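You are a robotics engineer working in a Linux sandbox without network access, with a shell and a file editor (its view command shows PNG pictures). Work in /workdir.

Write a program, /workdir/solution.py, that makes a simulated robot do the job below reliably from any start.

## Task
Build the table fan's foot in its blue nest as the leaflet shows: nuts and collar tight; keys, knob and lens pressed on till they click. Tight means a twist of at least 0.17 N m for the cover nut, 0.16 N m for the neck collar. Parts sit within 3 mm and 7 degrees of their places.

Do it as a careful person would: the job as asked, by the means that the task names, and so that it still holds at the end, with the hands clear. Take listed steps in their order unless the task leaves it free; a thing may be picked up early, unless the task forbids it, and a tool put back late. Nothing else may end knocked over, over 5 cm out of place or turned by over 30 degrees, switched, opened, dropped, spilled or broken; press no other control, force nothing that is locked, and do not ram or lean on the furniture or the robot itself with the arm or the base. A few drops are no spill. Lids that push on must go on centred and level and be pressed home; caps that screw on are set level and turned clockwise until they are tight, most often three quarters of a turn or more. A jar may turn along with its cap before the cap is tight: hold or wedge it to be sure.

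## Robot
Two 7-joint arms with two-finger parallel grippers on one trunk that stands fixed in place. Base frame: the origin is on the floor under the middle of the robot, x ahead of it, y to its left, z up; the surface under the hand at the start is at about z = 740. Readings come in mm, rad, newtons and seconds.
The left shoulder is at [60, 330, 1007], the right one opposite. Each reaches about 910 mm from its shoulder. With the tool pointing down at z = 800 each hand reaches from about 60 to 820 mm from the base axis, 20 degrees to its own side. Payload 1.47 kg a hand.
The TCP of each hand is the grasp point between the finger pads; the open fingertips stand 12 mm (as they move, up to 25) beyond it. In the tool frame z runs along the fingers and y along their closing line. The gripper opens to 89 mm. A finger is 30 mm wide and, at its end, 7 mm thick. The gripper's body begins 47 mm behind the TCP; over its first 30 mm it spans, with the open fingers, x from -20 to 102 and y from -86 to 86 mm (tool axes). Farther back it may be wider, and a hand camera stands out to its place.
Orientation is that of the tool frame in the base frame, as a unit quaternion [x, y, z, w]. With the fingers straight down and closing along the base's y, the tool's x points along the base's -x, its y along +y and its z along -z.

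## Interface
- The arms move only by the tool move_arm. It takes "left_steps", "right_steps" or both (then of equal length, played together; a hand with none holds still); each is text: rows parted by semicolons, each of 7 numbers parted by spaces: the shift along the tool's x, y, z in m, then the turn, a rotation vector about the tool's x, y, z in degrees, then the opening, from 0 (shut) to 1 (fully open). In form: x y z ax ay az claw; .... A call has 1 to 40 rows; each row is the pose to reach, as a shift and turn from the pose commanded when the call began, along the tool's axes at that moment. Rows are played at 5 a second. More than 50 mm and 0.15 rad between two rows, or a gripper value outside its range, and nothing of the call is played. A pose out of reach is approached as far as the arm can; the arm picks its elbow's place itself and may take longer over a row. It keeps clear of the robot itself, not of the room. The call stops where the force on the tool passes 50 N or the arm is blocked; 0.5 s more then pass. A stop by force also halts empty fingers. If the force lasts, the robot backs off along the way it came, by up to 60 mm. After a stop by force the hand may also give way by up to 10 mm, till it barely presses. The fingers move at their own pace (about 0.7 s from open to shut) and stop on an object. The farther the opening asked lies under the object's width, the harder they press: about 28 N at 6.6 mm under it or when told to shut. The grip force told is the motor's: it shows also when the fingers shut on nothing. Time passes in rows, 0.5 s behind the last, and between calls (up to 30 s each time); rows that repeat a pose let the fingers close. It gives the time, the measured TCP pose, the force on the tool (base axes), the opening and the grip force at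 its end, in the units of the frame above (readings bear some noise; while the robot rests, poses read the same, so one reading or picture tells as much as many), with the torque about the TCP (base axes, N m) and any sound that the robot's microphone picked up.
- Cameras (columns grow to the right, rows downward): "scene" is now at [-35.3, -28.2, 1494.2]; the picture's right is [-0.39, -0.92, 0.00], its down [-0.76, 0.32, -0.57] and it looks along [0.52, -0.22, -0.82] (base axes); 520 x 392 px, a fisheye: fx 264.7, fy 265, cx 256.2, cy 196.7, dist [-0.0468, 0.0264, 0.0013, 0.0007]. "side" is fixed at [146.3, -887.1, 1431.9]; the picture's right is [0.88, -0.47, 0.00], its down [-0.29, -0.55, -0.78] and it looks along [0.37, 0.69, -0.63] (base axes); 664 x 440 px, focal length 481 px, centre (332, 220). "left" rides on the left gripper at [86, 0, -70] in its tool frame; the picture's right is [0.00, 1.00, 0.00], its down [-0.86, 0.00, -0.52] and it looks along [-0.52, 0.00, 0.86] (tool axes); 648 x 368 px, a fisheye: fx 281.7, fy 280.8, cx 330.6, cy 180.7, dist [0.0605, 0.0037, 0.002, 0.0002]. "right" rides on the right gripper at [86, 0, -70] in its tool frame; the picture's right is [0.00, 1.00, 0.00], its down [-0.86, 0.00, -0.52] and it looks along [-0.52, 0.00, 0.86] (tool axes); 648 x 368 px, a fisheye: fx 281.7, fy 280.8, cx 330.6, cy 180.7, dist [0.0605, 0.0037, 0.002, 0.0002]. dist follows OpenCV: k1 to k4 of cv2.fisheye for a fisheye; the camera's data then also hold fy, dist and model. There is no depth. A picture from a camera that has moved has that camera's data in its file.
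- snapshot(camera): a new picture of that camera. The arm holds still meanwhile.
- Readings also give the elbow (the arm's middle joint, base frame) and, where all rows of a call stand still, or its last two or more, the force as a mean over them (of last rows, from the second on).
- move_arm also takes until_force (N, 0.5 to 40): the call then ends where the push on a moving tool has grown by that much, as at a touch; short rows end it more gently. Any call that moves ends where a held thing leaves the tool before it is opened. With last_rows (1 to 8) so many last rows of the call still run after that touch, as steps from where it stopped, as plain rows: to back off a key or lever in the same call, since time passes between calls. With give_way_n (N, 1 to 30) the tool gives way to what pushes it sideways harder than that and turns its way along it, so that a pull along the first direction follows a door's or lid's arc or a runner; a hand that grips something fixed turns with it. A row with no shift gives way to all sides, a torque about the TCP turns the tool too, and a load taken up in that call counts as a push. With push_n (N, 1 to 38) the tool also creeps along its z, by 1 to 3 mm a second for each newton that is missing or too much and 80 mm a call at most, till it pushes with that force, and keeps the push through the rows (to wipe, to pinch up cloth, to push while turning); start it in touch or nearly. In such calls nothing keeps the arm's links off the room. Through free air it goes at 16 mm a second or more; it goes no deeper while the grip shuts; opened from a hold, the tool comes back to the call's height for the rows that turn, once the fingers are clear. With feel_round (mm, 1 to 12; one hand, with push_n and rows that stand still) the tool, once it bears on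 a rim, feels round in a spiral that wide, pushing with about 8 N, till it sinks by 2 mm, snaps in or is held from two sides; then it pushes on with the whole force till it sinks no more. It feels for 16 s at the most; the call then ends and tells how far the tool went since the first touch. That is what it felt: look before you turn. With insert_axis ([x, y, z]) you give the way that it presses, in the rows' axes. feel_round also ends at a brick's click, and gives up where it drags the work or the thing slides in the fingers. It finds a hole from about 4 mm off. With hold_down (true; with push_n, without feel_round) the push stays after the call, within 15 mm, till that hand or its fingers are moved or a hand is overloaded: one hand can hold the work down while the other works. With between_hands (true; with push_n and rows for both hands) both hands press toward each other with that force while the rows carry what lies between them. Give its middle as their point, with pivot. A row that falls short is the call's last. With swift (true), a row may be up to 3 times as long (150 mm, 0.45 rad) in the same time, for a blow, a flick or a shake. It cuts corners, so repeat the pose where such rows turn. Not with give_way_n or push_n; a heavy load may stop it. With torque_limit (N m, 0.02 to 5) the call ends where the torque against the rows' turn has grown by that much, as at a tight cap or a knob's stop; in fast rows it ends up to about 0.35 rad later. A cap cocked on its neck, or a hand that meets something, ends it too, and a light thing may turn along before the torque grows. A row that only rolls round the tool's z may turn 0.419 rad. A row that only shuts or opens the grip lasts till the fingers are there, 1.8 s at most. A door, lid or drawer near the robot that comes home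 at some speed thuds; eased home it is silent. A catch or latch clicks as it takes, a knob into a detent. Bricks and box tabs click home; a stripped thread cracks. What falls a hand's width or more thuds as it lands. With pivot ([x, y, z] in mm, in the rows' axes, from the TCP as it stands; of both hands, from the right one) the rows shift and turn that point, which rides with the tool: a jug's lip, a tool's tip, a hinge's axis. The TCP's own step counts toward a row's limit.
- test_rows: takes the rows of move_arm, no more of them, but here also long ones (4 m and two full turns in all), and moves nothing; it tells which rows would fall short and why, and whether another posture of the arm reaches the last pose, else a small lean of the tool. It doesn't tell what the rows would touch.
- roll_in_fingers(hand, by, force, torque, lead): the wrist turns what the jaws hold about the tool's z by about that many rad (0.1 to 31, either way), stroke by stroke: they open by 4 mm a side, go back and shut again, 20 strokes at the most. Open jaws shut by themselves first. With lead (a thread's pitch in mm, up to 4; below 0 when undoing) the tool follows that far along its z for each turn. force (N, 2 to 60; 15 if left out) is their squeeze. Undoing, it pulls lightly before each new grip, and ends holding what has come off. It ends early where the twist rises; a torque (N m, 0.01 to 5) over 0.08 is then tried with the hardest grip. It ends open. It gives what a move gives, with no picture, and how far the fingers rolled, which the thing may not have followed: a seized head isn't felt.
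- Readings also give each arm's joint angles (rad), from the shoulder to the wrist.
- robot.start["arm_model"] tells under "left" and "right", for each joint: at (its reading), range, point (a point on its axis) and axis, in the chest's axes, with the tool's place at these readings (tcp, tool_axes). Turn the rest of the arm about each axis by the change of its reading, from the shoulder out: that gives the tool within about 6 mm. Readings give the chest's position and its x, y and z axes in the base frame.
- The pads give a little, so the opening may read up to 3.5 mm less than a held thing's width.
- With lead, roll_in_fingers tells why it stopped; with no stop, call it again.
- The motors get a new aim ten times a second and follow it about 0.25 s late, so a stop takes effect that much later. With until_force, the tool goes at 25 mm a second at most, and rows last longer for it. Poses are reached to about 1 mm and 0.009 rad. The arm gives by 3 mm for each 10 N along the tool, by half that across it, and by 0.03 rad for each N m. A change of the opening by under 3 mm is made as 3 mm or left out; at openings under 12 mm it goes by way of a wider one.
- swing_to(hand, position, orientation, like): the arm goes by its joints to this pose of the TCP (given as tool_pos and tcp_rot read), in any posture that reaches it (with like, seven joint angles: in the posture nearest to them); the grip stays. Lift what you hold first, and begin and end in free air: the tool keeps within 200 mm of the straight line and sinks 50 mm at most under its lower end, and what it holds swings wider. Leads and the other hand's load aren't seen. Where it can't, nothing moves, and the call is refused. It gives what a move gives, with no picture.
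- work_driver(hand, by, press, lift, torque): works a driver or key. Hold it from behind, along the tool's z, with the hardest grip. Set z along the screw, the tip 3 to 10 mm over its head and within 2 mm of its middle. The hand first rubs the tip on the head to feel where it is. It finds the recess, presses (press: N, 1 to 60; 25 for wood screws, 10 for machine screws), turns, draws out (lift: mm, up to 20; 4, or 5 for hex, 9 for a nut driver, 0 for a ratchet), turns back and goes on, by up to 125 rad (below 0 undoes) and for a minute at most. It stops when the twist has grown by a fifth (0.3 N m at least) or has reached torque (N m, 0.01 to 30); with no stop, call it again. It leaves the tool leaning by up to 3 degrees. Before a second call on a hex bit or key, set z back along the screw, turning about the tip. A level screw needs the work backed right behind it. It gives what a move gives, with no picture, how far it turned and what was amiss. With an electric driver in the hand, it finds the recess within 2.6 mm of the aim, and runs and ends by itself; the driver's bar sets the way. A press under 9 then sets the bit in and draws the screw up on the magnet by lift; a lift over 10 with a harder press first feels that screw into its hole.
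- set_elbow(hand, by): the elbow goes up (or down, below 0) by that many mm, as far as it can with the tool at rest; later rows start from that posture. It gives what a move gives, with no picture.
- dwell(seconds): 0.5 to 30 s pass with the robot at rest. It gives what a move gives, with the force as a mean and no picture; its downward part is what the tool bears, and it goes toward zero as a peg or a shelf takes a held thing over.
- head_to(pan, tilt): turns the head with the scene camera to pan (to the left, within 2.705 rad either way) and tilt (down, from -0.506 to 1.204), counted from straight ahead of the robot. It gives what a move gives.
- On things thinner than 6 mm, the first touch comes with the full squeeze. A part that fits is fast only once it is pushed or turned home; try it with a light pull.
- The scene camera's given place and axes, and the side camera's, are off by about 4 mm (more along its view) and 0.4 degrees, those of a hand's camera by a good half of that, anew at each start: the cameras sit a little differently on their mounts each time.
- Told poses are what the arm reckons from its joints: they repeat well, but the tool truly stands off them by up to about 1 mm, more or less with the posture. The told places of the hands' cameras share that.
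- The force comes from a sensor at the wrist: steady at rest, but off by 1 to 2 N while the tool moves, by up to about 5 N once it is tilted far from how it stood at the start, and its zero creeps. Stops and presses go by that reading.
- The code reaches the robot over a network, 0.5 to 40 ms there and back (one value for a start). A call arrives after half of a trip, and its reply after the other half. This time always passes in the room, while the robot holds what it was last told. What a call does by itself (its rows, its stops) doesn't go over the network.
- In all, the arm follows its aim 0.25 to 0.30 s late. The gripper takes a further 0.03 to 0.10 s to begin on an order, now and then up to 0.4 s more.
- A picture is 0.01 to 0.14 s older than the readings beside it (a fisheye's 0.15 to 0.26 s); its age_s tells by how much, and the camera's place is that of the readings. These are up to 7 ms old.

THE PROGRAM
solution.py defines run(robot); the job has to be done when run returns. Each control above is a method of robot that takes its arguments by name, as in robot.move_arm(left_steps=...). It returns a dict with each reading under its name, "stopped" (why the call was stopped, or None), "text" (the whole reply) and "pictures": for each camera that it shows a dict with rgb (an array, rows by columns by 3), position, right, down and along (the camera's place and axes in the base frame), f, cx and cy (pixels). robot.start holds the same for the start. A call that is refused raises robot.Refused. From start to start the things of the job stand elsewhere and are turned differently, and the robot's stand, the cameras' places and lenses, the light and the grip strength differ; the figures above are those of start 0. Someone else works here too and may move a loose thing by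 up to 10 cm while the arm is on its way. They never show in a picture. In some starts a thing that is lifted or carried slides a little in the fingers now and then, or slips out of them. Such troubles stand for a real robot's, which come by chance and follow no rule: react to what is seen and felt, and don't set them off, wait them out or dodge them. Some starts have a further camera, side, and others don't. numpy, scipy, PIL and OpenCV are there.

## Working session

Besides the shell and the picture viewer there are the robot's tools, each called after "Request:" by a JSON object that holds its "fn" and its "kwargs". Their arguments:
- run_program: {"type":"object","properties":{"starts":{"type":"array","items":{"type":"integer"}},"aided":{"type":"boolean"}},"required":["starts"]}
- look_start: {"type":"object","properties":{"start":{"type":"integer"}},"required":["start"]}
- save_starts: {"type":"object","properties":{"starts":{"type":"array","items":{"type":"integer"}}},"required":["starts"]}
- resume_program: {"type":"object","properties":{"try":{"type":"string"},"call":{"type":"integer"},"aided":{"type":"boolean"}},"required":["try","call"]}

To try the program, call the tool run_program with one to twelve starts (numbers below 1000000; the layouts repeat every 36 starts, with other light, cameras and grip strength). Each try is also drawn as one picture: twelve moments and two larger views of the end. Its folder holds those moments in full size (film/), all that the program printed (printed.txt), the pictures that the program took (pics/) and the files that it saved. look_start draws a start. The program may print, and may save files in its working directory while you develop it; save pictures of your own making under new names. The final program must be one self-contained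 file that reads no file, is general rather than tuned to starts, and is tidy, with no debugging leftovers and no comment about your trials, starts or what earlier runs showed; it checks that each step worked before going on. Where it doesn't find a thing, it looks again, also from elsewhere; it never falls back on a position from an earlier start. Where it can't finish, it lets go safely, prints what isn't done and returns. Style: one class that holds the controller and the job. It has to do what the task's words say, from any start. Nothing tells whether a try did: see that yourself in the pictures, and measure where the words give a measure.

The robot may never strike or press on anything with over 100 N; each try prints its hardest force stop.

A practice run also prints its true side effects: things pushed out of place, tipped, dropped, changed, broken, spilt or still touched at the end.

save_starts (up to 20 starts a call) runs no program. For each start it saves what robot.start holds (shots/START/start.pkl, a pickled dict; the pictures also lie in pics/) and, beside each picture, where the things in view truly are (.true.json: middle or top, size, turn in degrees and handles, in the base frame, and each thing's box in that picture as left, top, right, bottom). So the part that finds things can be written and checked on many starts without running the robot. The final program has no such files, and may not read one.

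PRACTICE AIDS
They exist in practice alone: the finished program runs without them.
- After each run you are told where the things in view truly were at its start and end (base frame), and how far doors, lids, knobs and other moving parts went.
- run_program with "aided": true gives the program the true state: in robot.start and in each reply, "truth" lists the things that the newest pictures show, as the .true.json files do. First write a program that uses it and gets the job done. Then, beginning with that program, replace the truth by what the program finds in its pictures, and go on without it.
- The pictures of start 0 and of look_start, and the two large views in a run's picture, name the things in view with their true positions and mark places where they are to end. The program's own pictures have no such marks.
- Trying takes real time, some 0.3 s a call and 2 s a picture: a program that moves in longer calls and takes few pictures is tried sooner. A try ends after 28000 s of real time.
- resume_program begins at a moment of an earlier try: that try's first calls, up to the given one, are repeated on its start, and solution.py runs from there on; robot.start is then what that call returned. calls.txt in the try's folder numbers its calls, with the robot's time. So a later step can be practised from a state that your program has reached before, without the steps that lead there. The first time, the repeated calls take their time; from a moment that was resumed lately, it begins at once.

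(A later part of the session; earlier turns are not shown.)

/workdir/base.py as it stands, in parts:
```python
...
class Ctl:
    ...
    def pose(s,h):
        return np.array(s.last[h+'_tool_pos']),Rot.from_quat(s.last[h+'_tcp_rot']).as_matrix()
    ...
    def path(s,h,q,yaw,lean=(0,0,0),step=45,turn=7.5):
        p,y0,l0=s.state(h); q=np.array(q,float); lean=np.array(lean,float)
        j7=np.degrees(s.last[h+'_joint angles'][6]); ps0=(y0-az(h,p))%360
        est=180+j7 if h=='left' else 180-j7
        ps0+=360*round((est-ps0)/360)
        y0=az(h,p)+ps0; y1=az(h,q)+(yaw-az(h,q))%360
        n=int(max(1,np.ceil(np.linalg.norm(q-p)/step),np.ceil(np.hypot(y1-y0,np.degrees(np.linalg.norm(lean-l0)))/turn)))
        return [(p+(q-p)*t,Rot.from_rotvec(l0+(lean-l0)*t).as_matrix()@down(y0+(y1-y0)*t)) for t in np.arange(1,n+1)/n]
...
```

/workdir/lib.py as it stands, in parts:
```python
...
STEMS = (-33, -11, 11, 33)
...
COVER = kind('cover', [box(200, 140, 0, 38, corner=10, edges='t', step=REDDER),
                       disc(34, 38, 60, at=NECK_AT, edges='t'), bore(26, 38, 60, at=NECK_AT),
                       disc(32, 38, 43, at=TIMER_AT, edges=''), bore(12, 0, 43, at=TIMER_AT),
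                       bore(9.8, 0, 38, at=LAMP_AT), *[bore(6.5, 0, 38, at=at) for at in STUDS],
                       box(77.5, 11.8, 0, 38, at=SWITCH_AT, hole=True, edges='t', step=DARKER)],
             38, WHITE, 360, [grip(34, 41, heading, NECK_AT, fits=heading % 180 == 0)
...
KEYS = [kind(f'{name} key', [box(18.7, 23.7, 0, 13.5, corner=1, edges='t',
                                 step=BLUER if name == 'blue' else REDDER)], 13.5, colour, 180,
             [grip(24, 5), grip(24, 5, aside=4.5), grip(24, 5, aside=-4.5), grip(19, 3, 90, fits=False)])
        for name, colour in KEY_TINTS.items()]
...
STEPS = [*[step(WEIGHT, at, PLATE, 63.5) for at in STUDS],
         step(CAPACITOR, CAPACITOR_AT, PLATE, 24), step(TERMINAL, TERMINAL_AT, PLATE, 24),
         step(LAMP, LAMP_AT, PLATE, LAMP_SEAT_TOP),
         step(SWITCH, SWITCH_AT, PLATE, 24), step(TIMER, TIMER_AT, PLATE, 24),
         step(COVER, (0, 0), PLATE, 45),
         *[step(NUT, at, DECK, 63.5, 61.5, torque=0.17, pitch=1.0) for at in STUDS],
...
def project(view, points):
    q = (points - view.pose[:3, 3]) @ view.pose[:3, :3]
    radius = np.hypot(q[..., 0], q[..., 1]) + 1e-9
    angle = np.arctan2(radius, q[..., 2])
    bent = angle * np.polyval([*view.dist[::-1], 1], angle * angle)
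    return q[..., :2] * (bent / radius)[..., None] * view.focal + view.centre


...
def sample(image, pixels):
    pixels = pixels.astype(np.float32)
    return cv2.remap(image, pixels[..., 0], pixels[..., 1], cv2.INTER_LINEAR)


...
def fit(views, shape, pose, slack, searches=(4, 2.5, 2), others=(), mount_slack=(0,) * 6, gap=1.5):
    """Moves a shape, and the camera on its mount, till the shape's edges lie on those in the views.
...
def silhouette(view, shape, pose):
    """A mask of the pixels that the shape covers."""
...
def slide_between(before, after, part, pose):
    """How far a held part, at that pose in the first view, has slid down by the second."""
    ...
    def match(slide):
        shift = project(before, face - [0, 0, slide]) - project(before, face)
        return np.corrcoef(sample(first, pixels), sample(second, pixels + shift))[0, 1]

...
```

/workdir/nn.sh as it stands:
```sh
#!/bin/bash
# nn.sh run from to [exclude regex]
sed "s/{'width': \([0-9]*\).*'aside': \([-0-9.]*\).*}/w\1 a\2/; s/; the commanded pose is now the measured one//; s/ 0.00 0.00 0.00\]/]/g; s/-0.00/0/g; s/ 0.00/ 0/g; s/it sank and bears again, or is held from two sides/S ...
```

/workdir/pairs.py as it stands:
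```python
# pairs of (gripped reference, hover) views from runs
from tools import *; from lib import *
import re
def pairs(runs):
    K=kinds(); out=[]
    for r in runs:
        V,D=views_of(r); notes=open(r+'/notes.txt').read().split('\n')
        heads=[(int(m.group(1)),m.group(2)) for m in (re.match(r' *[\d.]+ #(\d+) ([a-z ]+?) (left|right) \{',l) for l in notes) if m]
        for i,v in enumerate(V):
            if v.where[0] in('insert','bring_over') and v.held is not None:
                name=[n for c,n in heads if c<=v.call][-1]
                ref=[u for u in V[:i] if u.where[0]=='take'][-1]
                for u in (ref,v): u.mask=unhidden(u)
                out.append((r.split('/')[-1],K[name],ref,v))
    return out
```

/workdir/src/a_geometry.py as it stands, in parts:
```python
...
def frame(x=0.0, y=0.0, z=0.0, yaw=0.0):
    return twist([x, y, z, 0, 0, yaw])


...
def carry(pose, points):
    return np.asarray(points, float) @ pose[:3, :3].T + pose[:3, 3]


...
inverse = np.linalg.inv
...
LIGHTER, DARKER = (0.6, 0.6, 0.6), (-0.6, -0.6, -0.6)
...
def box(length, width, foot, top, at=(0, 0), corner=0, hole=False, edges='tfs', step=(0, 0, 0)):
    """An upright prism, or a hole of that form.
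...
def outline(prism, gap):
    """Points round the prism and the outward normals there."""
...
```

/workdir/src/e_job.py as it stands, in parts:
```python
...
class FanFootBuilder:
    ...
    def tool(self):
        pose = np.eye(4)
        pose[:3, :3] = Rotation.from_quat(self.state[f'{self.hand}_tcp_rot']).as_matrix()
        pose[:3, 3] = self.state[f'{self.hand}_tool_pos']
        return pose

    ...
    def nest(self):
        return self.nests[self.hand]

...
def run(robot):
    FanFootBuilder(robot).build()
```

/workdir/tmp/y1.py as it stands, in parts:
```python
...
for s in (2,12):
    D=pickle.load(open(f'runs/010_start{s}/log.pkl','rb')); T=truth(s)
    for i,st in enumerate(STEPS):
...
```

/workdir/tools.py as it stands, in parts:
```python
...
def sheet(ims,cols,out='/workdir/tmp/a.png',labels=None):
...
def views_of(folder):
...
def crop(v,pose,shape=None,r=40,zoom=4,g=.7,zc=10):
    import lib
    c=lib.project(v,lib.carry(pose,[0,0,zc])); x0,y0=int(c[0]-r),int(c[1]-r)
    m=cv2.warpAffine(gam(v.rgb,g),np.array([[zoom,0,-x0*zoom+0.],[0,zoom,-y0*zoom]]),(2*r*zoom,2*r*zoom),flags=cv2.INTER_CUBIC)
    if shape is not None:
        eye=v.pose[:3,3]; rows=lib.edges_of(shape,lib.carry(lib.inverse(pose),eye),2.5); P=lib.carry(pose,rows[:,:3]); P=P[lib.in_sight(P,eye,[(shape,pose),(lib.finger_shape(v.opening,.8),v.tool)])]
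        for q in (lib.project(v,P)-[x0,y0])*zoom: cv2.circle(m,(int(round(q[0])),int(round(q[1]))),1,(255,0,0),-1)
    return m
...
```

```bash
cd /workdir && ./nn.sh 016_start24 0 99999 'astride\|seen' 150 | awk '/ tube /{f=1} f' | head -50; ls runs/016_start22/pics; python3 -c "
from tools import *
import glob
f=sorted(glob.glob('runs/016_start22/pics/*scene.png'))
sheet([cv2.resize(np.array(Image.open(x).convert('RGB')),None,fx=1.5,fy=1.5) for x in f[-1:]],1)"
```

```text
1226.0 #629 tube right w25 a0 0 True [514.6 -227.8 739.8] 11.00
1236.3 #637   gripped 24.90 [-0.28 0.76 0] 0.80 [-0.56 0.26 0.15 -0.11 0.01 0.24]
1243.1 #643   slide -0.25 24.90
1243.1 #643   nest [-0.42 0.59 0.17 -0.13 0.01 0.09] 0.85 263
1246.4 #645   lowered [0.20 -0.04 -21.54 0.10 0.40 0.01] [-0.93 -0.13 -0.41]
1247.9 #646   pushed [-0.60 -0.18 -16.24 -0.05 0.47 0.01] [-0.44 -0.24 -0.40]
1249.5 #647   pushed [-0.93 0.07 -0.34 0.10 0.40 0.01] [-0.23 -0.19 -0.60]
1253.6 #652   nest [-0.06 0.93 0.07 -0.05 0.01 0.09] 0.83 531
1253.6 #652   inspected [0.32 -0.01 -0.12] 0.48 192
1253.6 #652 collar right w45 a0 0 True [512.1 -405.4 739.8] 11.00
1272.5 #664   gripped 43.50 [-0.90 -0.15 0] 0.51 [-0.86 -0.76 -0.11 -0.11 -0.01 0.10]
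1282.0 #670   slide -0.25 43.50
1282.0 #670   nest [-1.03 -0.15 0.12 -0.04 0.01 0.14] 0.79 257
1290.6 #675   lowered [0.74 0.23 -46.4 0.31 0.15 0.44] [-0.83 -0.22 -1.40]
1292.2 #676   pushed [0.96 0.17 -46.3 0.16 0.20 0.59] [-2.39 0.08 -7.21]
1293.7 #677   pushed [1.10 0.19 -46.2 0.06 0.41 0.59] [-1.83 -0.37 -8.31]
1304.0 #678     >> went: [0.8, -2.3, -17.1]
1304.0 #678     >> stopped in row 2 (right hand): SANK
1305.4 #679   lowered [-0.14 2.14 -28.94 0.87 3.57 0.13] [-0.27 -0.12 -1.22]
1306.9 #680   pushed [0.56 2.34 -29.24 0.76 3.52 0.18] [-1.01 -0.57 -7.17]
1308.5 #681   pushed [0.56 2.34 -29.14 0.76 3.52 0.18] [-1.09 -0.51 -7.07]
1325.2 #682     >> went: [-0.7, -2.0, -1.3]
1331.2 #687   lowered [-2.71 3.12 -28.04 0.96 3.36 2.39] [0.91 -0.36 -2.04]
1332.7 #688   pushed [-1.59 3.36 -27.44 0.90 2.95 2.33] [0.52 -0.67 -6.87]
1334.3 #689   pushed [-1.23 3.32 -27.34 0.90 2.95 2.33] [-0.30 -0.72 -7.51]
1351.0 #690     >> went: [-0.3, -1.9, -0.5]
1357.3 #695   lowered [-1.39 3.45 -25.84 0.89 2.44 -0.08] [0.01 -0.24 -1.50]
1358.8 #696   pushed [-0.18 3.48 -25.54 0.95 2.84 -0.08] [-0.88 -0.52 -7.35]
1360.3 #697   pushed [-0.26 3.55 -25.44 0.85 2.80 -0.08] [-0.87 -0.64 -7.34]
1364.9 #701 TROUBLE the collar did not go in
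1374.8 #706   set down [512.7 -405.5 784.2 0 0.11 -10.00]
1378.7 #709 collar right w45 a0 0 True [512.7 -405.5 739.9 0 0 -10.00] 11.00
1380.5 #711 TROUBLE the collar is not where it was
1411.0 #740 TROUBLE no collar was found within reach
1441.0 #769 TROUBLE no collar was found within reach
1470.5 #798 TROUBLE no collar was found within reach
1500.3 #827 TROUBLE no collar was found within reach
1529.5 #856 TROUBLE no collar was found within reach
1559.4 #885 TROUBLE no collar was found within reach
1590.0 #914 TROUBLE no collar was found within reach
1619.9 #943 TROUBLE no collar was found within reach
1649.2 #972 TROUBLE no collar was found within reach
1679.0 #1001 TROUBLE no collar was found within reach
000_left.json
000_left.png
000_right.json
000_right.png
000_scene.json
000_scene.png
000_side.json
000_side.png
006_scene.json
006_scene.png
```

View /workdir/tmp/a.png

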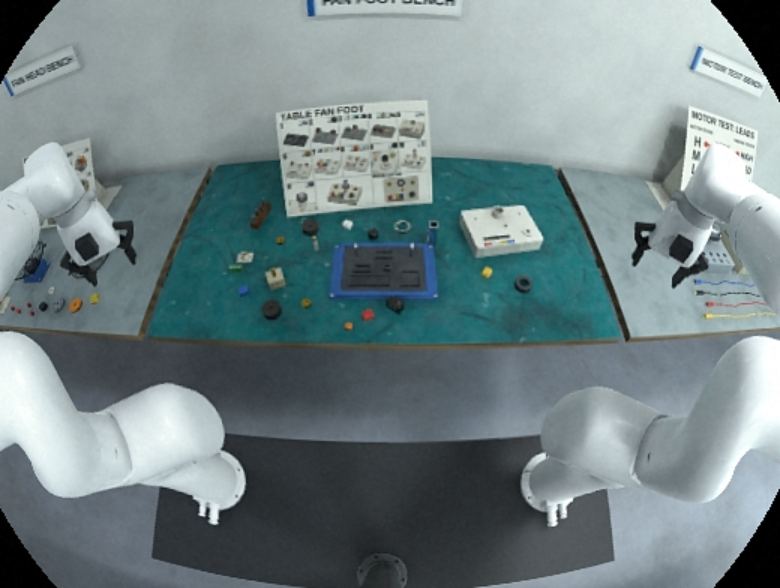

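```bash
cd /workdir && cat > stats.py <<'EOF'
import re,glob,sys,numpy as np
def steps(run):
    out=[]
    for l in open(run+'/notes.txt'):
        m=re.match(r' *([\d.]+) #(\d+) ([a-z ]+?) (left|right) \{(.*)\} (\d+) (True|False)',l)
        if m: out.append(dict(run=run.split('/')[-1],t=float(m[1]),call=int(m[2]),name=m[3],hand=m[4],way=eval('{'+m[5]+'}'),fits=m[7]=='True',ev=[])); continue
        if out: out[-1]['ev'].append(l.split(None,2)[2].strip())
    return out
vec=lambda s:[np.array(x.split(),float) for x in re.findall(r'\[([-\d. ]+)\]',s)]
if __name__=='__main__':
  by={}
  for r in sorted(glob.glob(f'runs/{sys.argv[1]}_start*')):
    for s in steps(r):
        seq=[e for e in s['ev'] if e.startswith(('lowered','pushed')) or 'went since' in e]
        if not seq: continue
        code=''.join('F' if 'went' in e else e[0] for e in seq)
        P=[vec(e)[0] for e in seq if 'went' not in e]
        by.setdefault(s['name'],[]).append((s['run'].split('start')[1],s['hand'][0],code,P[0],P[-1]))
  for n,L in by.items():
    if len(sys.argv)>2 and not re.search(sys.argv[2],n): continue
    print(n,len(L),'clean',sum(l[2]=='l' for l in L))
    for r,h,c,a,b in L:
        if c!='l': print('    ',r,h,c[:14],a[:3],'->',b[:3])
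EOF
python3 stats.py 016
```

```text
weight 22 clean 21
     13 r lppl [-4.00e-02 -3.40e-01 -4.41e+01] -> [-0.15 -0.17  0.9 ]
capacitor 10 clean 7
     15 l lp [-0.44  0.9  -5.8 ] -> [-1.35  0.21 -0.2 ]
     17 l lppFlp [ 0.1  -0.62 -9.94] -> [ 2.21  0.07 -1.94]
     20 l lp [-1.22 -0.45 -5.78] -> [-1.23 -0.15  0.62]
terminal block 10 clean 9
     19 r lp [-0.01  0.37 -6.46] -> [-0.11  0.47  0.14]
lamp 10 clean 5
     15 l lpp [ -0.53  -0.13 -10.79] -> [-0.97 -0.03 -0.29]
     16 l lpp [  0.2   0.2 -10.8] -> [-0.48 -0.14 -0.2 ]
     17 l lpp [ -0.04  -0.39 -10.74] -> [-0.53 -0.45 -0.24]
     18 l lp [ -0.46  -0.   -10.2 ] -> [ 0.06  0.61 -0.4 ]
     21 l lpp [ -0.37  -0.   -10.69] -> [-1.08  0.08 -0.19]
switch 15 clean 12
     13 l lp [-0.04  0.06 -6.16] -> [-1.03  0.96 -0.56]
     20 l lp [-0.69 -0.61 -4.9 ] -> [-0.69 -0.61  1.8 ]
     21 l lp [ 0.3   0.52 -6.84] -> [ 0.09  0.13 -0.14]
timer 10 clean 7
     17 l lppFl [ 0.45  0.57 -6.  ] -> [-0.24 -1.73  1.7 ]
     18 l lp [-0.15 -0.08 -5.17] -> [-0.75 -0.98  0.43]
     25 l lppFl [ 0.68  0.57 -6.24] -> [-1.11 -0.63  1.96]
cover 10 clean 9
     24 r lppl [ -0.4   -0.23 -10.35] -> [-0.1   0.48  1.65]
nut 20 clean 20
red key 10 clean 5
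     16 l lppFl [ 0.44 -0.8  -7.8 ] -> [-1.26 -0.28 -0.  ]
     18 l lppFl [ 0.21 -0.39 -7.91] -> [-1.01  1.6  -0.31]
     19 l lp [-0.16 -0.28 -7.23] -> [-0.25 -1.68  0.17]
     24 r lp [ 0.61  1.18 -8.15] -> [ 0.61  0.18 -1.35]
     25 r lppFl [-0.26 -0.42 -6.96] -> [ 0.96 -3.31  0.74]
white key 10 clean 7
     15 r lppFl [ 0.23  0.34 -7.53] -> [ 0.11 -1.26  0.27]
     16 l lppFl [ 0.48 -0.58 -7.46] -> [-1.32 -0.55  0.34]
     24 r lp [ 0.29 -0.47 -7.65] -> [ 0.89 -0.67 -1.15]
yellow key 10 clean 4
     15 l lppFl [ 0.2   0.38 -8.4 ] -> [ 1.09  1.99 -0.7 ]
     16 l lppFl [-0.07 -0.96 -7.33] -> [-0.97  0.15  0.47]
     18 r lppFl [ 0.14  0.32 -7.89] -> [ 0.53 -1.88 -0.29]
     20 r lppFlppFlppFl [ 0.23  0.09 -7.6 ] -> [ -6.13 -15.37  -2.1 ]
     24 r lppFl [ 0.61  1.04 -7.92] -> [ 0.79 -1.56 -0.12]
     25 r lppFl [ 0.72  0.14 -8.84] -> [ 2.1  -2.17 -0.94]
blue key 10 clean 7
     19 r lppFlppFlppFl [ 0.44  1.09 -8.43] -> [-11.35  -1.29   2.17]
     19 r lppFl [ 0.26  0.11 -8.99] -> [-0.05  1.   -0.99]
     21 r lppFl [ 0.48  0.38 -7.47] -> [-1.51  1.11  0.43]
trim ring 8 clean 8
lens 8 clean 8
knob 8 clean 2
     16 r lp [ 0.72 -0.43 -6.14] -> [ 0.83 -0.82 -0.24]
     17 r lp [ 0.78  0.8  -6.71] -> [ 1.03  0.36 -0.31]
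     18 r lp [-0.18  0.25 -7.44] -> [-0.6   0.53 -1.54]
     19 r lp [-0.25 -0.37 -7.07] -> [ 1.35 -0.12 -0.17]
     24 r lppFl [ 0.62 -0.51 -8.08] -> [ 0.   -1.16 -1.28]
     25 r lp [ 0.2  -0.67 -6.03] -> [ 0.49 -0.16 -0.13]
tube 7 clean 4
     19 r lpp [  0.23   0.43 -21.51] -> [-0.59  0.05 -0.31]
     24 r lpp [  0.2   -0.04 -21.54] -> [-0.93  0.07 -0.34]
     25 r lppFl [  0.48   0.61 -21.88] -> [ 0.35 -1.18  0.12]
collar 7 clean 1
     15 r lpplppFl [  0.71  -0.58 -45.4 ] -> [ 0.77  0.93 -3.87]
     16 r lppl [  0.93   0.4  -44.6 ] -> [ 0.62  0.33 -4.33]
     17 r lppl [ -0.51  -0.21 -44.3 ] -> [-0.21  0.35 -3.56]
     19 r lppl [  0.12  -0.42 -44.7 ] -> [ 0.3   0.37 -3.62]
     24 r lppFlppFlppFlp [  0.74   0.23 -46.4 ] -> [ -0.26   3.55 -25.44]
     25 r lpplp [  0.67  -0.1  -44.3 ] -> [-0.13 -0.68 -3.09]
```

```bash
cd /workdir && for s in 13 15 16 17 18 19 20 21 24 25; do echo -n "$s: "; grep -h 'tried\|sinking' runs/016_start$s/notes.txt | sed 's/np.float64//g' | awk '/tried/{n++; last=$4 $5} /sinking/{printf "n=%d %s sink=%s | ", n,last,$4; n=0}'; echo; done
cat > tmp/k1.py <<'EOF'
import sys; sys.path.insert(0,'/workdir')
from tools import *; from lib import *
ims=[];lab=[]
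for s,steps in ((20,(10,12)),(19,(11,13)),(25,(10,12))):
    V,D=views_of(f'runs/016_start{s}')
    for st in steps:
        v=[v for v in V if v.where[0]=='bring_over' and v.step==st][0]
        ims.append(crop(v,v.tool@v.held,None,r=70,zoom=3,zc=-8,g=.8)); lab.append(f'{s} {st}')
sheet(ims,3,labels=lab)
EOF
python3 tmp/k1.py
```

```text
13: n=1 ((0.0),(0.0)) sink=6.60 | n=1 ((0.0),(0.0)) sink=8.00 | 
15: n=1 ((0.0),(0.0)) sink=1.10 | n=2 ((0.7),(0.0)) sink=6.90 | n=3 ((0.7),(0.0)) sink=7.80 | 
16: n=1 ((0.0),(0.0)) sink=7.80 | 
17: n=1 ((0.0),(0.0)) sink=8.10 | 
18: n=1 ((0.0),(0.0)) sink=8.00 | 
19: n=2 ((-0.7),(0.0)) sink=8.00 | 
20: n=1 ((0.0),(0.0)) sink=6.50 | n=1 ((0.0),(0.0)) sink=7.30 | n=2 ((-0.7),(0.0)) sink=6.50 | n=1 ((0.0),(0.0)) sink=7.90 | n=1 ((0.0),(0.0)) sink=8.10 | 
21: n=1 ((0.0),(0.0)) sink=7.70 | 
24: n=2 ((-0.7),(0.0)) sink=8.20 | 
25: n=1 ((0.0),(0.0)) sink=8.00 | 
```

View /workdir/tmp/a.png

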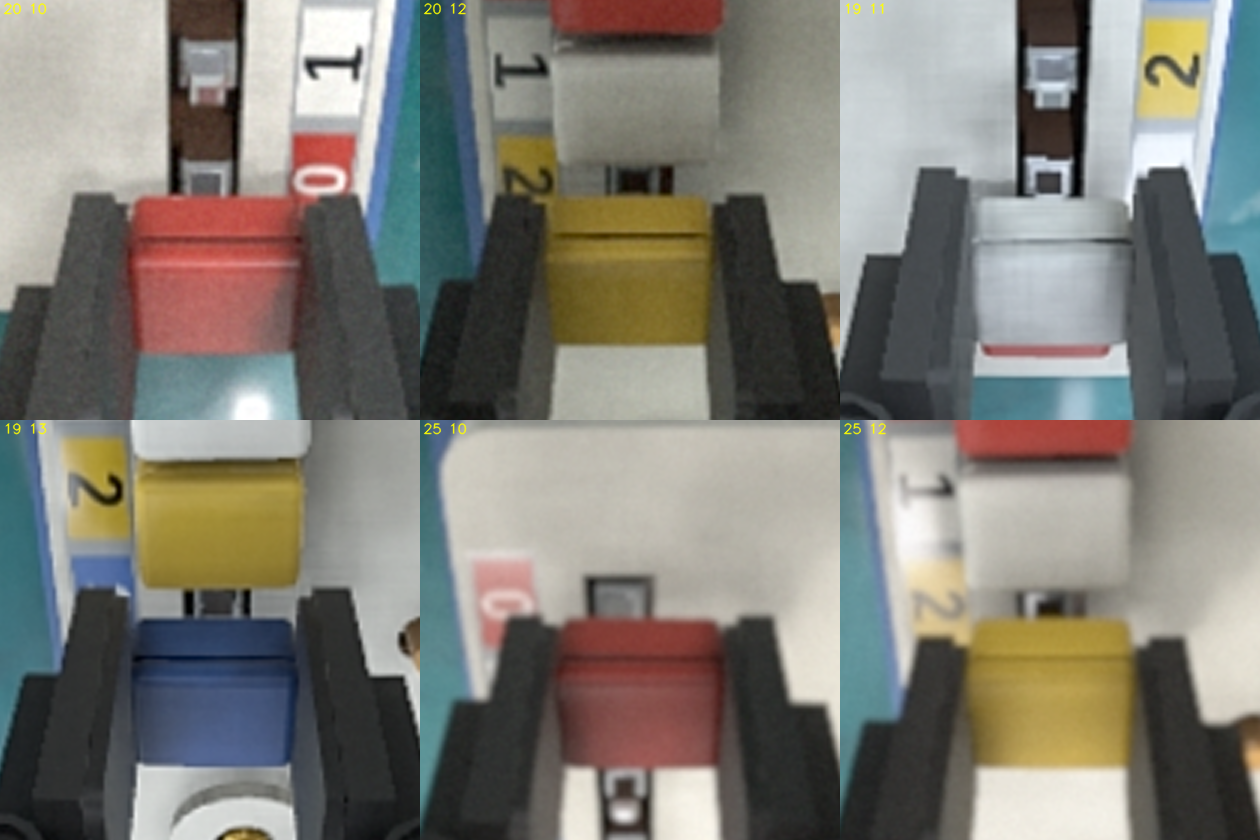

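```bash
cd /workdir && for s in 15 16 17 19 21 25; do echo == $s; ./nn.sh 016_start$s 0 99999 'astride\|seen\|gripped\|slide\|nest' 130 | awk '/ tube /{f=1} f' | grep -v 'tube\|collar' | awk '/inspected/{f=1} f' | sed 's/the twist at the wrist.*/TW/' | cut -c14-; done
cat > tmp/k2.py <<'EOF'
import sys; sys.path.insert(0,'/workdir')
from tools import *; from lib import *
ims=[];lab=[]
for s in (24,16):
    V,D=views_of(f'runs/016_start{s}')
    for v in [v for v in V if v.where[0]=='inspect' and v.step==17][:1]:
        ims.append(crop(v,v.nest@STEPS[17].seat,None,r=70,zoom=3,zc=60,g=.8)); lab.append(f'{s}')
    v=[v for v in V if v.where[0]=='bring_over' and v.step==18][0]
    ims.append(crop(v,v.tool@v.held,None,r=105,zoom=2,zc=-8,g=.6)); lab.append(f'{s}')
    if s==24:
        v=[v for v in V if v.where[0]=='carry_out' and v.step==18][0]
        ims.append(crop(v,v.tool@v.held,None,r=105,zoom=2,zc=-8,g=.6)); lab.append(f'{s} jam')
sheet(ims,3,labels=lab)
EOF
python3 tmp/k2.py
```

```text
== 15
 inspected [0.08 0.49 -0.07] 0.43 192
 set down [470.7 -317.1 744.7 0.11 -0.23 0]
 lowered [0.71 -0.58 -45.4 0.03 0.34 0] [-0.95 0.97 -0.51]
 pushed [0.83 -0.50 -45.2 -0.08 0.47 0] [-2.61 2.70 -8.32]
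 pushed [-0.70 0.06 -38.5 -0.08 0.35 0] [-0.97 0.27 0.29]
 lowered [0.24 0.21 -10.17 -0.13 -0.22 0] [-0.95 0.98 -1.09]
 pushed [1.16 0.25 -10.17 0.03 0.34 0] [-1.22 2.04 -8.11]
 pushed [1.04 0.17 -9.87 -0.08 0.35 0] [-1.01 2.12 -7.90]
   >> went: [-0.5, -0.8, -5.6]
   >> stopped in row 2 (right hand): SANK
 lowered [0.77 0.93 -3.87 -0.05 -0.57 -0.35] [-1.00 0.77 -1.09]
 rolled 832.10 fingers rolled: 17.977 / strokes: 7
 rolled 832.10 fingers rolled: 0.524 / strokes: 2 / stopped: TW
 rolled 832.10 fingers rolled: 0.017 / strokes: 2 / stopped: TW
== 16
 inspected [0.39 1.04 0.20] 0.46 192
 lowered [0.93 0.40 -44.6 0.03 -0.11 -0.18] [0.07 0.27 -0.40]
 pushed [0.69 0.61 -28.93 0.03 -0.11 -0.18] [0.17 0.10 -0.80]
 pushed [0.53 0.28 -13.93 0.03 -0.11 -0.18] [0.24 -0.21 -0.90]
 lowered [0.62 0.33 -4.33 0.11 0.03 0.40] [0.06 0.49 -1.10]
 rolled 834.50 fingers rolled: 18.5 / strokes: 7
 rolled 834.70 fingers rolled: 0.035 / strokes: 2 / stopped: TW
 rolled 834.90 fingers rolled: 0.017 / strokes: 2 / stopped: TW
== 17
 inspected [0.79 0.48 0.07] 0.53 192
 lowered [-0.51 -0.21 -44.3 0.01 0.11 -0.19] [-0.43 -0.13 0]
 pushed [-0.92 -0.24 -32.7 0.01 0.11 -0.07] [-0.43 -0.13 0.50]
 pushed [-0.57 0 -14.76 0.01 0.11 -0.07] [-0.56 -0.31 0.10]
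 lowered [-0.21 0.35 -3.56 0.01 0.11 -0.07] [-0.29 0.05 -0.30]
 rolled 833.70 fingers rolled: 17.802 / strokes: 7
 rolled 833.40 fingers rolled: 0.698 / strokes: 2 / stopped: TW
 rolled 833.60 fingers rolled: 0.017 / strokes: 2 / stopped: TW
== 19
 inspected [0.53 0.18 0.11] 0.49 192
 lowered [0.12 -0.42 -44.7 -0.02 0.58 0.09] [0.02 0.95 -0.30]
 pushed [0.47 -0.65 -44.6 -0.19 0.26 0.09] [-0.95 2.92 -8.09]
 pushed [-0.30 0.48 -26.42 0.34 -0.06 0.09] [0.21 0.88 0.19]
 lowered [0.30 0.37 -3.62 0.21 -0.15 0.09] [0.56 0.97 -0.30]
 rolled 835.20 fingers rolled: 18.151 / strokes: 7
 rolled 835.30 fingers rolled: 0.349 / strokes: 2 / stopped: TW
 rolled 835.50 fingers rolled: 0.017 / strokes: 2 / stopped: TW
== 21
 inspected [-0.26 0.44 0.35] 0.48 192
 lowered [0.35 0.58 -3.76 -0.24 0.10 -0.18] [0.07 1.33 0.61]
 rolled 832.60 fingers rolled: 18.151 / strokes: 7
 rolled 832.40 fingers rolled: 0.349 / strokes: 2 / stopped: TW
 rolled 832.50 fingers rolled: 0.017 / strokes: 2 / stopped: TW
== 25
 inspected [-0.85 0.16 -0.10] 0.52 192
 lowered [0.67 -0.10 -44.3 -0.26 -0.01 0.11] [-0.52 0.30 0.10]
 pushed [0.67 -0.10 -44.2 -0.31 0.08 0.11] [-2.53 -1.13 -8.71]
 pushed [0.40 -0.18 -30.4 0.14 0.21 0.11] [-0.47 0.39 0]
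 lowered [-0.27 -0.13 -7.79 0.14 0.21 0.11] [-0.22 0.01 -0.20]
 pushed [-0.13 -0.68 -3.09 0.14 0.21 0.11] [-1.22 -1.72 -5.50]
 rolled 834.80 fingers rolled: 18.64 / strokes: 8 / stopped: TW
 rolled 834.80 fingers rolled: 0.017 / strokes: 2 / stopped: TW
```

View /workdir/tmp/a.png

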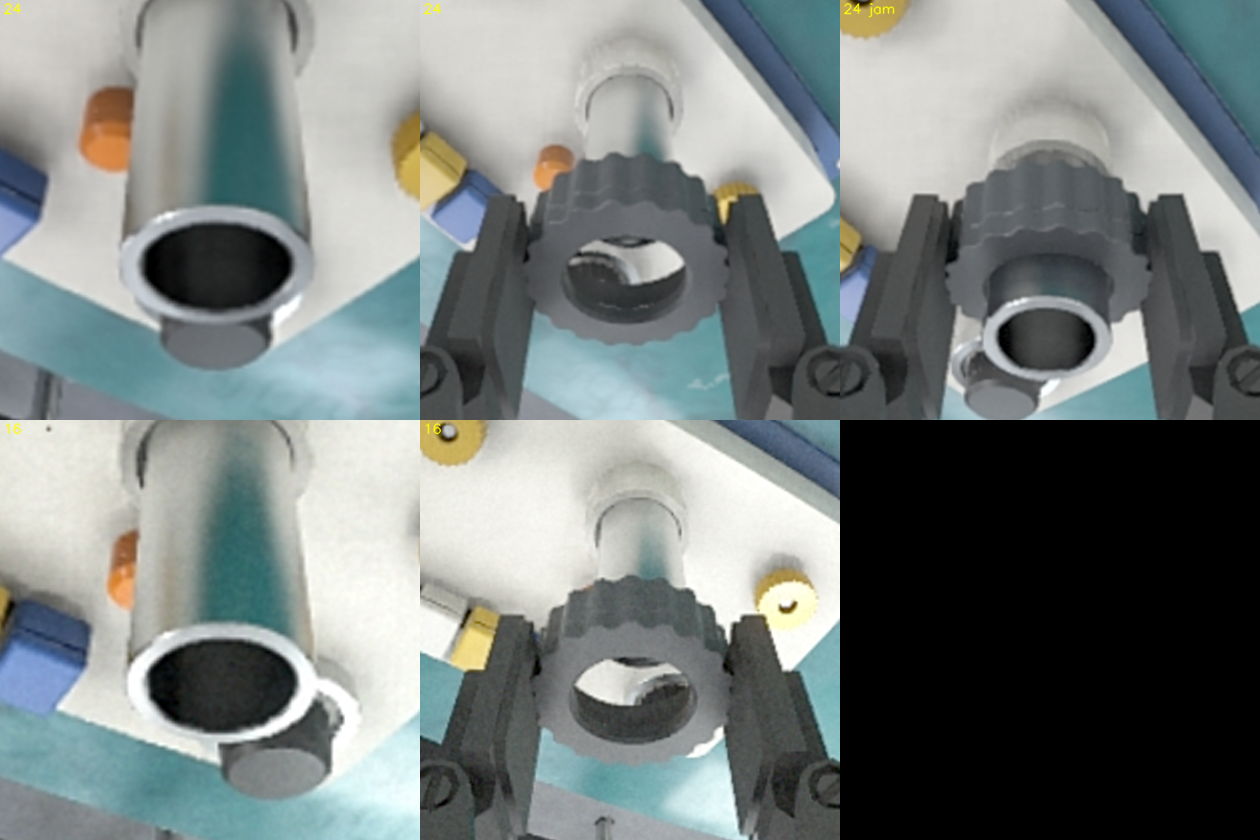

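```bash
cd /workdir && cat > tmp/k3.py <<'EOF'
import sys; sys.path.insert(0,'/workdir')
from tools import *; from lib import *
ims=[];lab=[]
ST=[box(side, side, foot, top, at=(x, 0), edges='t') for x in STEMS for side, foot, top in ((8, 23.5, 39), (4, 39, 47.5))]
for s,st in ((20,10),(19,11),(25,10)):
    V,D=views_of(f'runs/016_start{s}')
    v=[v for v in V if v.where[0]=='bring_over' and v.step==st][0]
    b=dict(v.built); c=fit([v],COVER.shape,v.nest@b['cover'],(1.5,1.5,1,.15,.15,.5),(6,4,2.5),[(KEYS[0].shape,v.tool@v.held)],gap=2.5)
    p=c.pose@inverse(b['cover'])@b['switch']
    q=p@frame(x=(-11 if s==20 else 11 if s==19 else -11))
    if p[0,0]*0+ (inverse(v.nest)@p)[0,0]<0: print('rev')
    ims.append(crop(v,q,None,r=30,zoom=7,zc=42,g=.8)); lab.append(f'{s} {st}')
    m=crop(v,q,None,r=30,zoom=7,zc=42,g=.8); c0=project(v,carry(q,[0,0,42])); x0,y0=int(c0[0]-30),int(c0[1]-30)
    for pr in ST:
        xy=outline(pr,1)[0]
        for u in (project(v,carry(p,np.c_[xy,np.full(len(xy),pr.top)]))-[x0,y0])*7: cv2.circle(m,(int(u[0]),int(u[1])),1,(255,0,0),-1)
    ims.append(m); lab.append('')
sheet(ims[::2]+ims[1::2],3,labels=lab[::2]+lab[1::2])
EOF
python3 tmp/k3.py
```

```text
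(no output)
```

View /workdir/tmp/a.png

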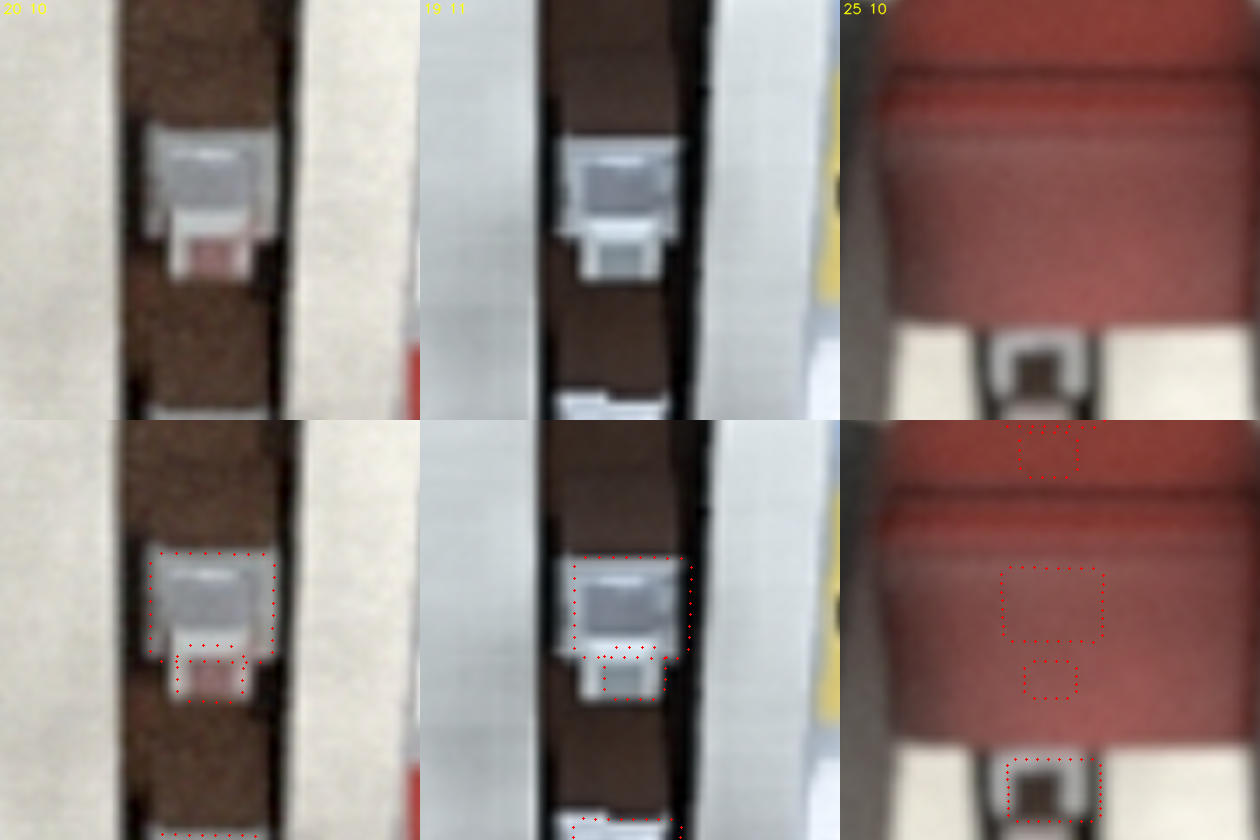

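```bash
cd /workdir && cat > tmp/k4.py <<'EOF'
import sys; sys.path.insert(0,'/workdir')
from tools import *; from lib import *; import stats
np.set_printoptions(precision=2,suppress=True)
ST=[box(side, side, foot, top, at=(x, 0), edges='t',step=LIGHTER) for x in STEMS for side, foot, top in ((8, 23.5, 39), (4.8, 39, 47.5))]
for s in (13,15,16,17,18,19,20,21,24,25):
    V,D=views_of(f'runs/016_start{s}'); S=stats.steps(f'runs/016_start{s}')
    for st in (10,11,12,13):
        vs=[v for v in V if v.where[0]=='bring_over' and v.step==st]
        if not vs: continue
        v=vs[0]
        e=[x for x in S if x['call']<=v.call][-1]; low=[stats.vec(l)[0][:3] for l in e['ev'] if l.startswith(('lowered','pushed'))]
        b=dict(v.built); held=(KEYS[0].shape,v.tool@v.held)
        c=fit([v],COVER.shape,v.nest@b['cover'],(1.5,1.5,1,.15,.15,.5),(6,4,2.5),[held],gap=2.5)
        p=c.pose@inverse(b['cover'])@b['switch']
        keys=[box(18.7,23.7,39.5,53,at=(x,0),corner=1,edges='t') for x in STEMS[:st-10]]
        out=[]
        for shape,oth in ((ST,[(keys,p)] if keys else []),(keys,[]),(ST+keys,[])):
            if not shape: out.append(' '*26); continue
            f=fit([v],shape,p,(1,1,0,0,0,.3),(4,3,2),[held,(COVER.shape,c.pose)]+oth,gap=1)
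            at=[STEMS[st-10],0,45]
            d=v.tool[:3,:3].T@(carry(f.pose,at)-carry(p,at))
            out.append('%5.2f %5.2f m%.2f n%3d   '%(d[0],d[1],f.match,f.points))
        print(s,st,e['hand'][0],*out,low[0] if low else '', low[-1] if len(low)>1 else 'clean')
EOF
python3 tmp/k4.py
```

```text
13 10 r  0.68  0.12 m0.70 n117                                0.68  0.12 m0.70 n117    [ 0.2   0.27 -0.79] clean
13 11 r -0.02 -0.47 m0.49 n 67    -0.17 -0.50 m0.80 n 78    -0.16 -0.49 m0.66 n145    [ 0.31  0.14 -1.04] clean
13 12 r  0.01 -0.32 m0.49 n 20    -0.99 -0.67 m0.73 n156    -0.99 -0.57 m0.70 n176    [ 0.03  0.16 -1.34] clean
13 13 r  0.00 -0.41 m0.55 n 20    -0.45 -0.72 m0.82 n234    -0.45 -0.64 m0.79 n254    [ 1.11 -0.2  -1.59] clean
15 10 l  0.45  0.48 m0.76 n182                                0.45  0.48 m0.76 n182    [-0.03 -0.05  0.26] clean
15 11 r  0.58 -1.20 m0.51 n 60    -0.42 -1.32 m0.74 n 78    -0.43 -1.26 m0.65 n138    [ 0.23  0.34 -7.53] [ 0.11 -1.26  0.27]
15 12 l  0.40  0.38 m0.88 n 79    -0.19  0.41 m0.82 n106     0.26  0.40 m0.80 n185    [ 0.2   0.38 -8.4 ] [ 1.09  1.99 -0.7 ]
15 13 r -0.00 -0.48 m0.96 n 12    -0.63 -0.70 m0.85 n234    -0.63 -0.66 m0.85 n246    [ 0.07 -0.33 -0.73] clean
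16 10 l -0.45  0.12 m0.78 n177                               -0.45  0.12 m0.78 n177    [ 0.44 -0.8  -7.8 ] [-1.26 -0.28 -0.  ]
16 11 l -0.42  0.28 m0.75 n128    -0.41  0.44 m0.88 n 32    -0.42  0.32 m0.78 n160    [ 0.48 -0.58 -7.46] [-1.32 -0.55  0.34]
16 12 l -0.54  0.21 m0.84 n 83    -1.25  0.41 m0.63 n110    -0.68  0.28 m0.70 n193    [-0.07 -0.96 -7.33] [-0.97  0.15  0.47]
16 13 l -0.09  0.01 m0.78 n 33    -0.73  0.69 m0.74 n189    -0.59  0.28 m0.70 n222    [ 0.37 -0.38 -1.11] clean
17 10 r  0.19 -0.33 m0.60 n115                                0.19 -0.33 m0.60 n115    [0.05 0.25 0.04] clean
17 11 l  0.51  0.22 m0.81 n121     0.37  0.47 m0.88 n 34     0.48  0.25 m0.81 n155    [-0.12 -0.41 -1.24] clean
17 12 r  1.34 -0.27 m0.88 n 19     0.52 -0.32 m0.68 n156     0.54 -0.30 m0.69 n175    [ 0.29  0.26 -0.97] clean
17 13 l  0.61 -0.11 m0.92 n 26     0.10  0.37 m0.85 n192     0.14  0.03 m0.84 n218    [-0.34 -0.26 -1.23] clean
18 10 l  0.96  0.70 m0.70 n164                                0.96  0.70 m0.70 n164    [ 0.21 -0.39 -7.91] [-1.01  1.6  -0.31]
18 11 l  0.69  0.61 m0.82 n129     0.61  0.08 m0.84 n 32     0.67  0.59 m0.83 n161    [-0.1   0.52 -0.09] clean
18 12 r  0.74 -1.32 m0.95 n 19    -0.10 -1.45 m0.79 n156    -0.09 -1.40 m0.79 n175    [ 0.14  0.32 -7.89] [ 0.53 -1.88 -0.29]
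18 13 r  0.19 -0.94 m0.65 n 33    -0.53 -0.89 m0.81 n234    -0.53 -0.94 m0.78 n267    [ 0.32 -0.28 -0.38] clean
19 10 l -0.31 -1.50 m0.73 n180                               -0.31 -1.50 m0.73 n180    [-0.16 -0.28 -7.23] [-0.25 -1.68  0.17]
19 11 l  0.12 -1.01 m0.81 n128    -0.05  0.56 m0.67 n 34     0.08 -1.03 m0.81 n162    [ 0.1  -0.86 -1.18] clean
19 12 l  0.37 -0.93 m0.82 n 81    -0.29 -1.06 m0.83 n112    -0.00 -0.99 m0.79 n193    [-0.12 -0.33 -1.84] clean
19 13 r  1.79  0.75 m0.78 n 19     0.51  0.77 m0.84 n233     0.51  0.78 m0.83 n252    [ 0.44  1.09 -8.43] [-11.35  -1.29   2.17]
20 10 l  0.46 -0.09 m0.80 n170                                0.46 -0.09 m0.80 n170    [-0.12 -0.54 -1.72] clean
20 11 l  0.00  0.48 m0.83 n125    -0.49  0.27 m0.94 n 28    -0.11  0.47 m0.81 n153    [ 0.11 -0.47 -1.62] clean
20 12 r -0.31 -0.38 m0.53 n 35    -1.39 -0.50 m0.70 n156    -1.36 -0.46 m0.65 n191    [ 0.23  0.09 -7.6 ] [ -6.13 -15.37  -2.1 ]
21 10 l  0.82 -0.16 m0.76 n178                                0.82 -0.16 m0.76 n178    [ 0.32  0.44 -1.22] clean
21 11 r  0.81  0.29 m0.71 n 58    -0.37 -0.15 m0.73 n 78     0.18  0.05 m0.66 n136    [-0.22  0.31 -0.63] clean
21 12 r  0.51  0.25 m0.85 n 20    -0.95  0.02 m0.71 n156    -0.91  0.15 m0.71 n176    [-0.22  0.54 -1.85] clean
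21 13 r  0.38  0.51 m0.62 n 32    -1.07  0.35 m0.85 n234    -1.07  0.43 m0.81 n266    [ 0.48  0.38 -7.47] [-1.51  1.11  0.43]
24 10 r  1.06 -1.05 m0.74 n116                                1.06 -1.05 m0.74 n116    [ 0.61  1.18 -8.15] [ 0.61  0.18 -1.35]
24 11 r  0.20 -1.20 m0.59 n 63    -0.20 -1.36 m0.77 n 78    -0.15 -1.33 m0.70 n141    [ 0.29 -0.47 -7.65] [ 0.89 -0.67 -1.15]
24 12 r  0.04 -1.26 m0.80 n 14     0.06 -1.37 m0.81 n156     0.06 -1.35 m0.81 n170    [ 0.61  1.04 -7.92] [ 0.79 -1.56 -0.12]
24 13 l -0.08  0.82 m0.78 n 32    -1.19  1.30 m0.86 n189    -1.19  1.02 m0.80 n221    [ 0.14  0.   -1.47] clean
25 10 r  1.42 -1.69 m0.72 n114                                1.42 -1.69 m0.72 n114    [-0.26 -0.42 -6.96] [ 0.96 -3.31  0.74]
25 11 r  0.80 -1.29 m0.42 n 67     1.27 -1.63 m0.66 n 78     1.33 -1.49 m0.55 n145    [ 0.35 -0.77 -0.91] clean
25 12 r -0.75 -1.62 m0.55 n 18     0.01  0.88 m0.52 n156     0.01  0.85 m0.46 n174    [ 0.72  0.14 -8.84] [ 2.1  -2.17 -0.94]
25 13 l -0.43  1.35 m0.77 n 31    -1.23  1.91 m0.86 n192    -1.12  1.64 m0.81 n223    [-0.2  -0.01 -1.14] clean
```

```bash
cd /workdir && cat > tmp/k5.py <<'EOF'
import sys; sys.path.insert(0,'/workdir')
from pairs import *
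P=[p for p in pairs([f'runs/016_start{s}' for s in (13,21,15,25)]) if p[1].name=='trim ring']
P=P[:1]+P[-4:]
ims=[];lab=[]
for k in (2,3):
  for p in P:
    ims.append(crop(p[k],p[k].tool@p[3].held,None,r=62,zoom=2,zc=4,g=.8)); lab.append(p[0]+' %.1f'%slide_between(p[2],p[3],p[1],p[2].tool@p[3].held))
sheet(ims,len(P),labels=lab)
EOF
python3 tmp/k5.py
```

```text
(no output)
```

View /workdir/tmp/a.png

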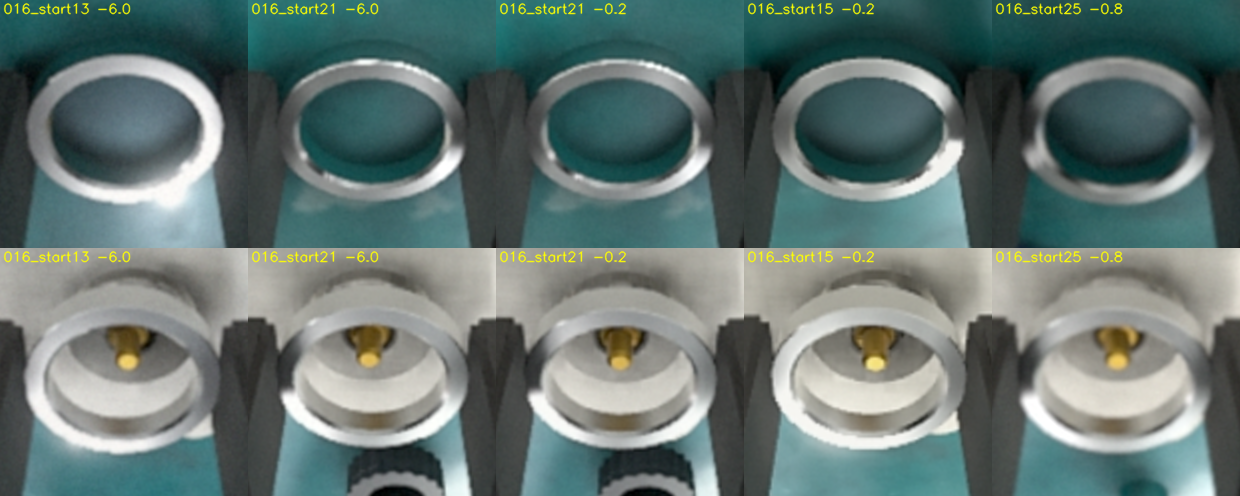

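```bash
cd /workdir && cat > tmp/k6.py <<'EOF'
import sys; sys.path.insert(0,'/workdir')
from pairs import *
def curve(before, after, part, pose):
    covered = cv2.dilate(silhouette(before, part.shape, pose), np.ones((5, 5)))
    pixels = np.argwhere(covered * before.mask * after.mask)[:, ::-1]
    pixels = pixels[None, ::len(pixels) // 20000 + 1]
    first, second = (np.tanh(np.linalg.norm(cv2.Sobel(np.log(view.colour + 12), -1, 0, 1), axis=2) / 0.64) for view in (before, after))
    face = carry(pose, [0, 0, part.face]); S=np.arange(-6, 16, 0.25)
    return S,np.array([np.corrcoef(sample(first, pixels), sample(second, pixels + project(before, face - [0, 0, s]) - project(before, face)))[0, 1] for s in S])
by={}
for run in sorted(glob.glob('runs/01[0246]_start*')):
  if not glob.glob(run+'/log.pkl') or 'start22' in run: continue
  for r,k,ref,v in pairs([run]):
    S,c=curve(ref,v,k,ref.tool@v.held); z=c[abs(S)<.6].max(); far=np.where(abs(S)>=1,c,-1)
    by.setdefault(k.name,[]).append((z,far.max(),S[far.argmax()],r))
for n,L in by.items():
    ok=[l for l in L if l[0]>l[1]]
    print(n,len(ok),'zero min %.2f med %.2f'%(min(l[0] for l in ok),np.median([l[0] for l in ok])),' | '.join('%.2f %.2f s%.1f %s'%(l[0],l[1],l[2],l[3].replace('_start','/')) for l in L if l[0]<=l[1])[:330])
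EOF
python3 tmp/k6.py
```

```text
weight 30 zero min 0.48 med 0.76 0.52 0.70 s1.5 010/2
capacitor 13 zero min 0.49 med 0.71 
terminal block 16 zero min 0.60 med 0.73 0.37 0.78 s2.2 014/2
lamp 17 zero min 0.58 med 0.76 0.35 0.55 s1.5 016/20
switch 23 zero min 0.48 med 0.67 0.15 0.44 s5.2 016/17
timer 17 zero min 0.64 med 0.70 0.06 0.55 s5.8 016/15 | 0.19 0.72 s5.2 016/16
cover 15 zero min 0.83 med 0.91 0.47 0.59 s5.8 012/2 | 0.33 0.57 s8.8 014/10
nut 24 zero min 0.53 med 0.69 
red key 38 zero min 0.55 med 0.69 0.61 0.71 s1.5 016/16 | 0.51 0.61 s1.0 016/17
white key 16 zero min 0.56 med 0.69 
yellow key 16 zero min 0.40 med 0.78 
blue key 18 zero min 0.42 med 0.71 
trim ring 9 zero min 0.24 med 0.27 0.11 0.22 s-6.0 016/13 | 0.11 0.24 s-6.0 016/13 | 0.11 0.21 s-6.0 016/13 | 0.13 0.19 s-6.0 016/13 | 0.12 0.22 s-6.0 016/13 | 0.13 0.21 s-6.0 016/13 | 0.17 0.21 s-6.0 016/13 | 0.13 0.19 s-6.0 016/13 | 0.14 0.21 s-6.0 016/13 | 0.11 0.21 s-6.0 016/13 | 0.11 0.23 s-6.0 016/13 | 0.13 0.19 s-6.0 016/13 | 0.23 0.24 s-6.0 016/21 | 0.21 
lens 15 zero min 0.55 med 0.64 0.54 0.71 s-1.5 010/12
knob 15 zero min 0.50 med 0.63 0.32 0.67 s-2.8 010/2
tube 9 zero min 0.54 med 0.70 
collar 9 zero min 0.49 med 0.58 0.03 0.45 s3.8 016/15
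```

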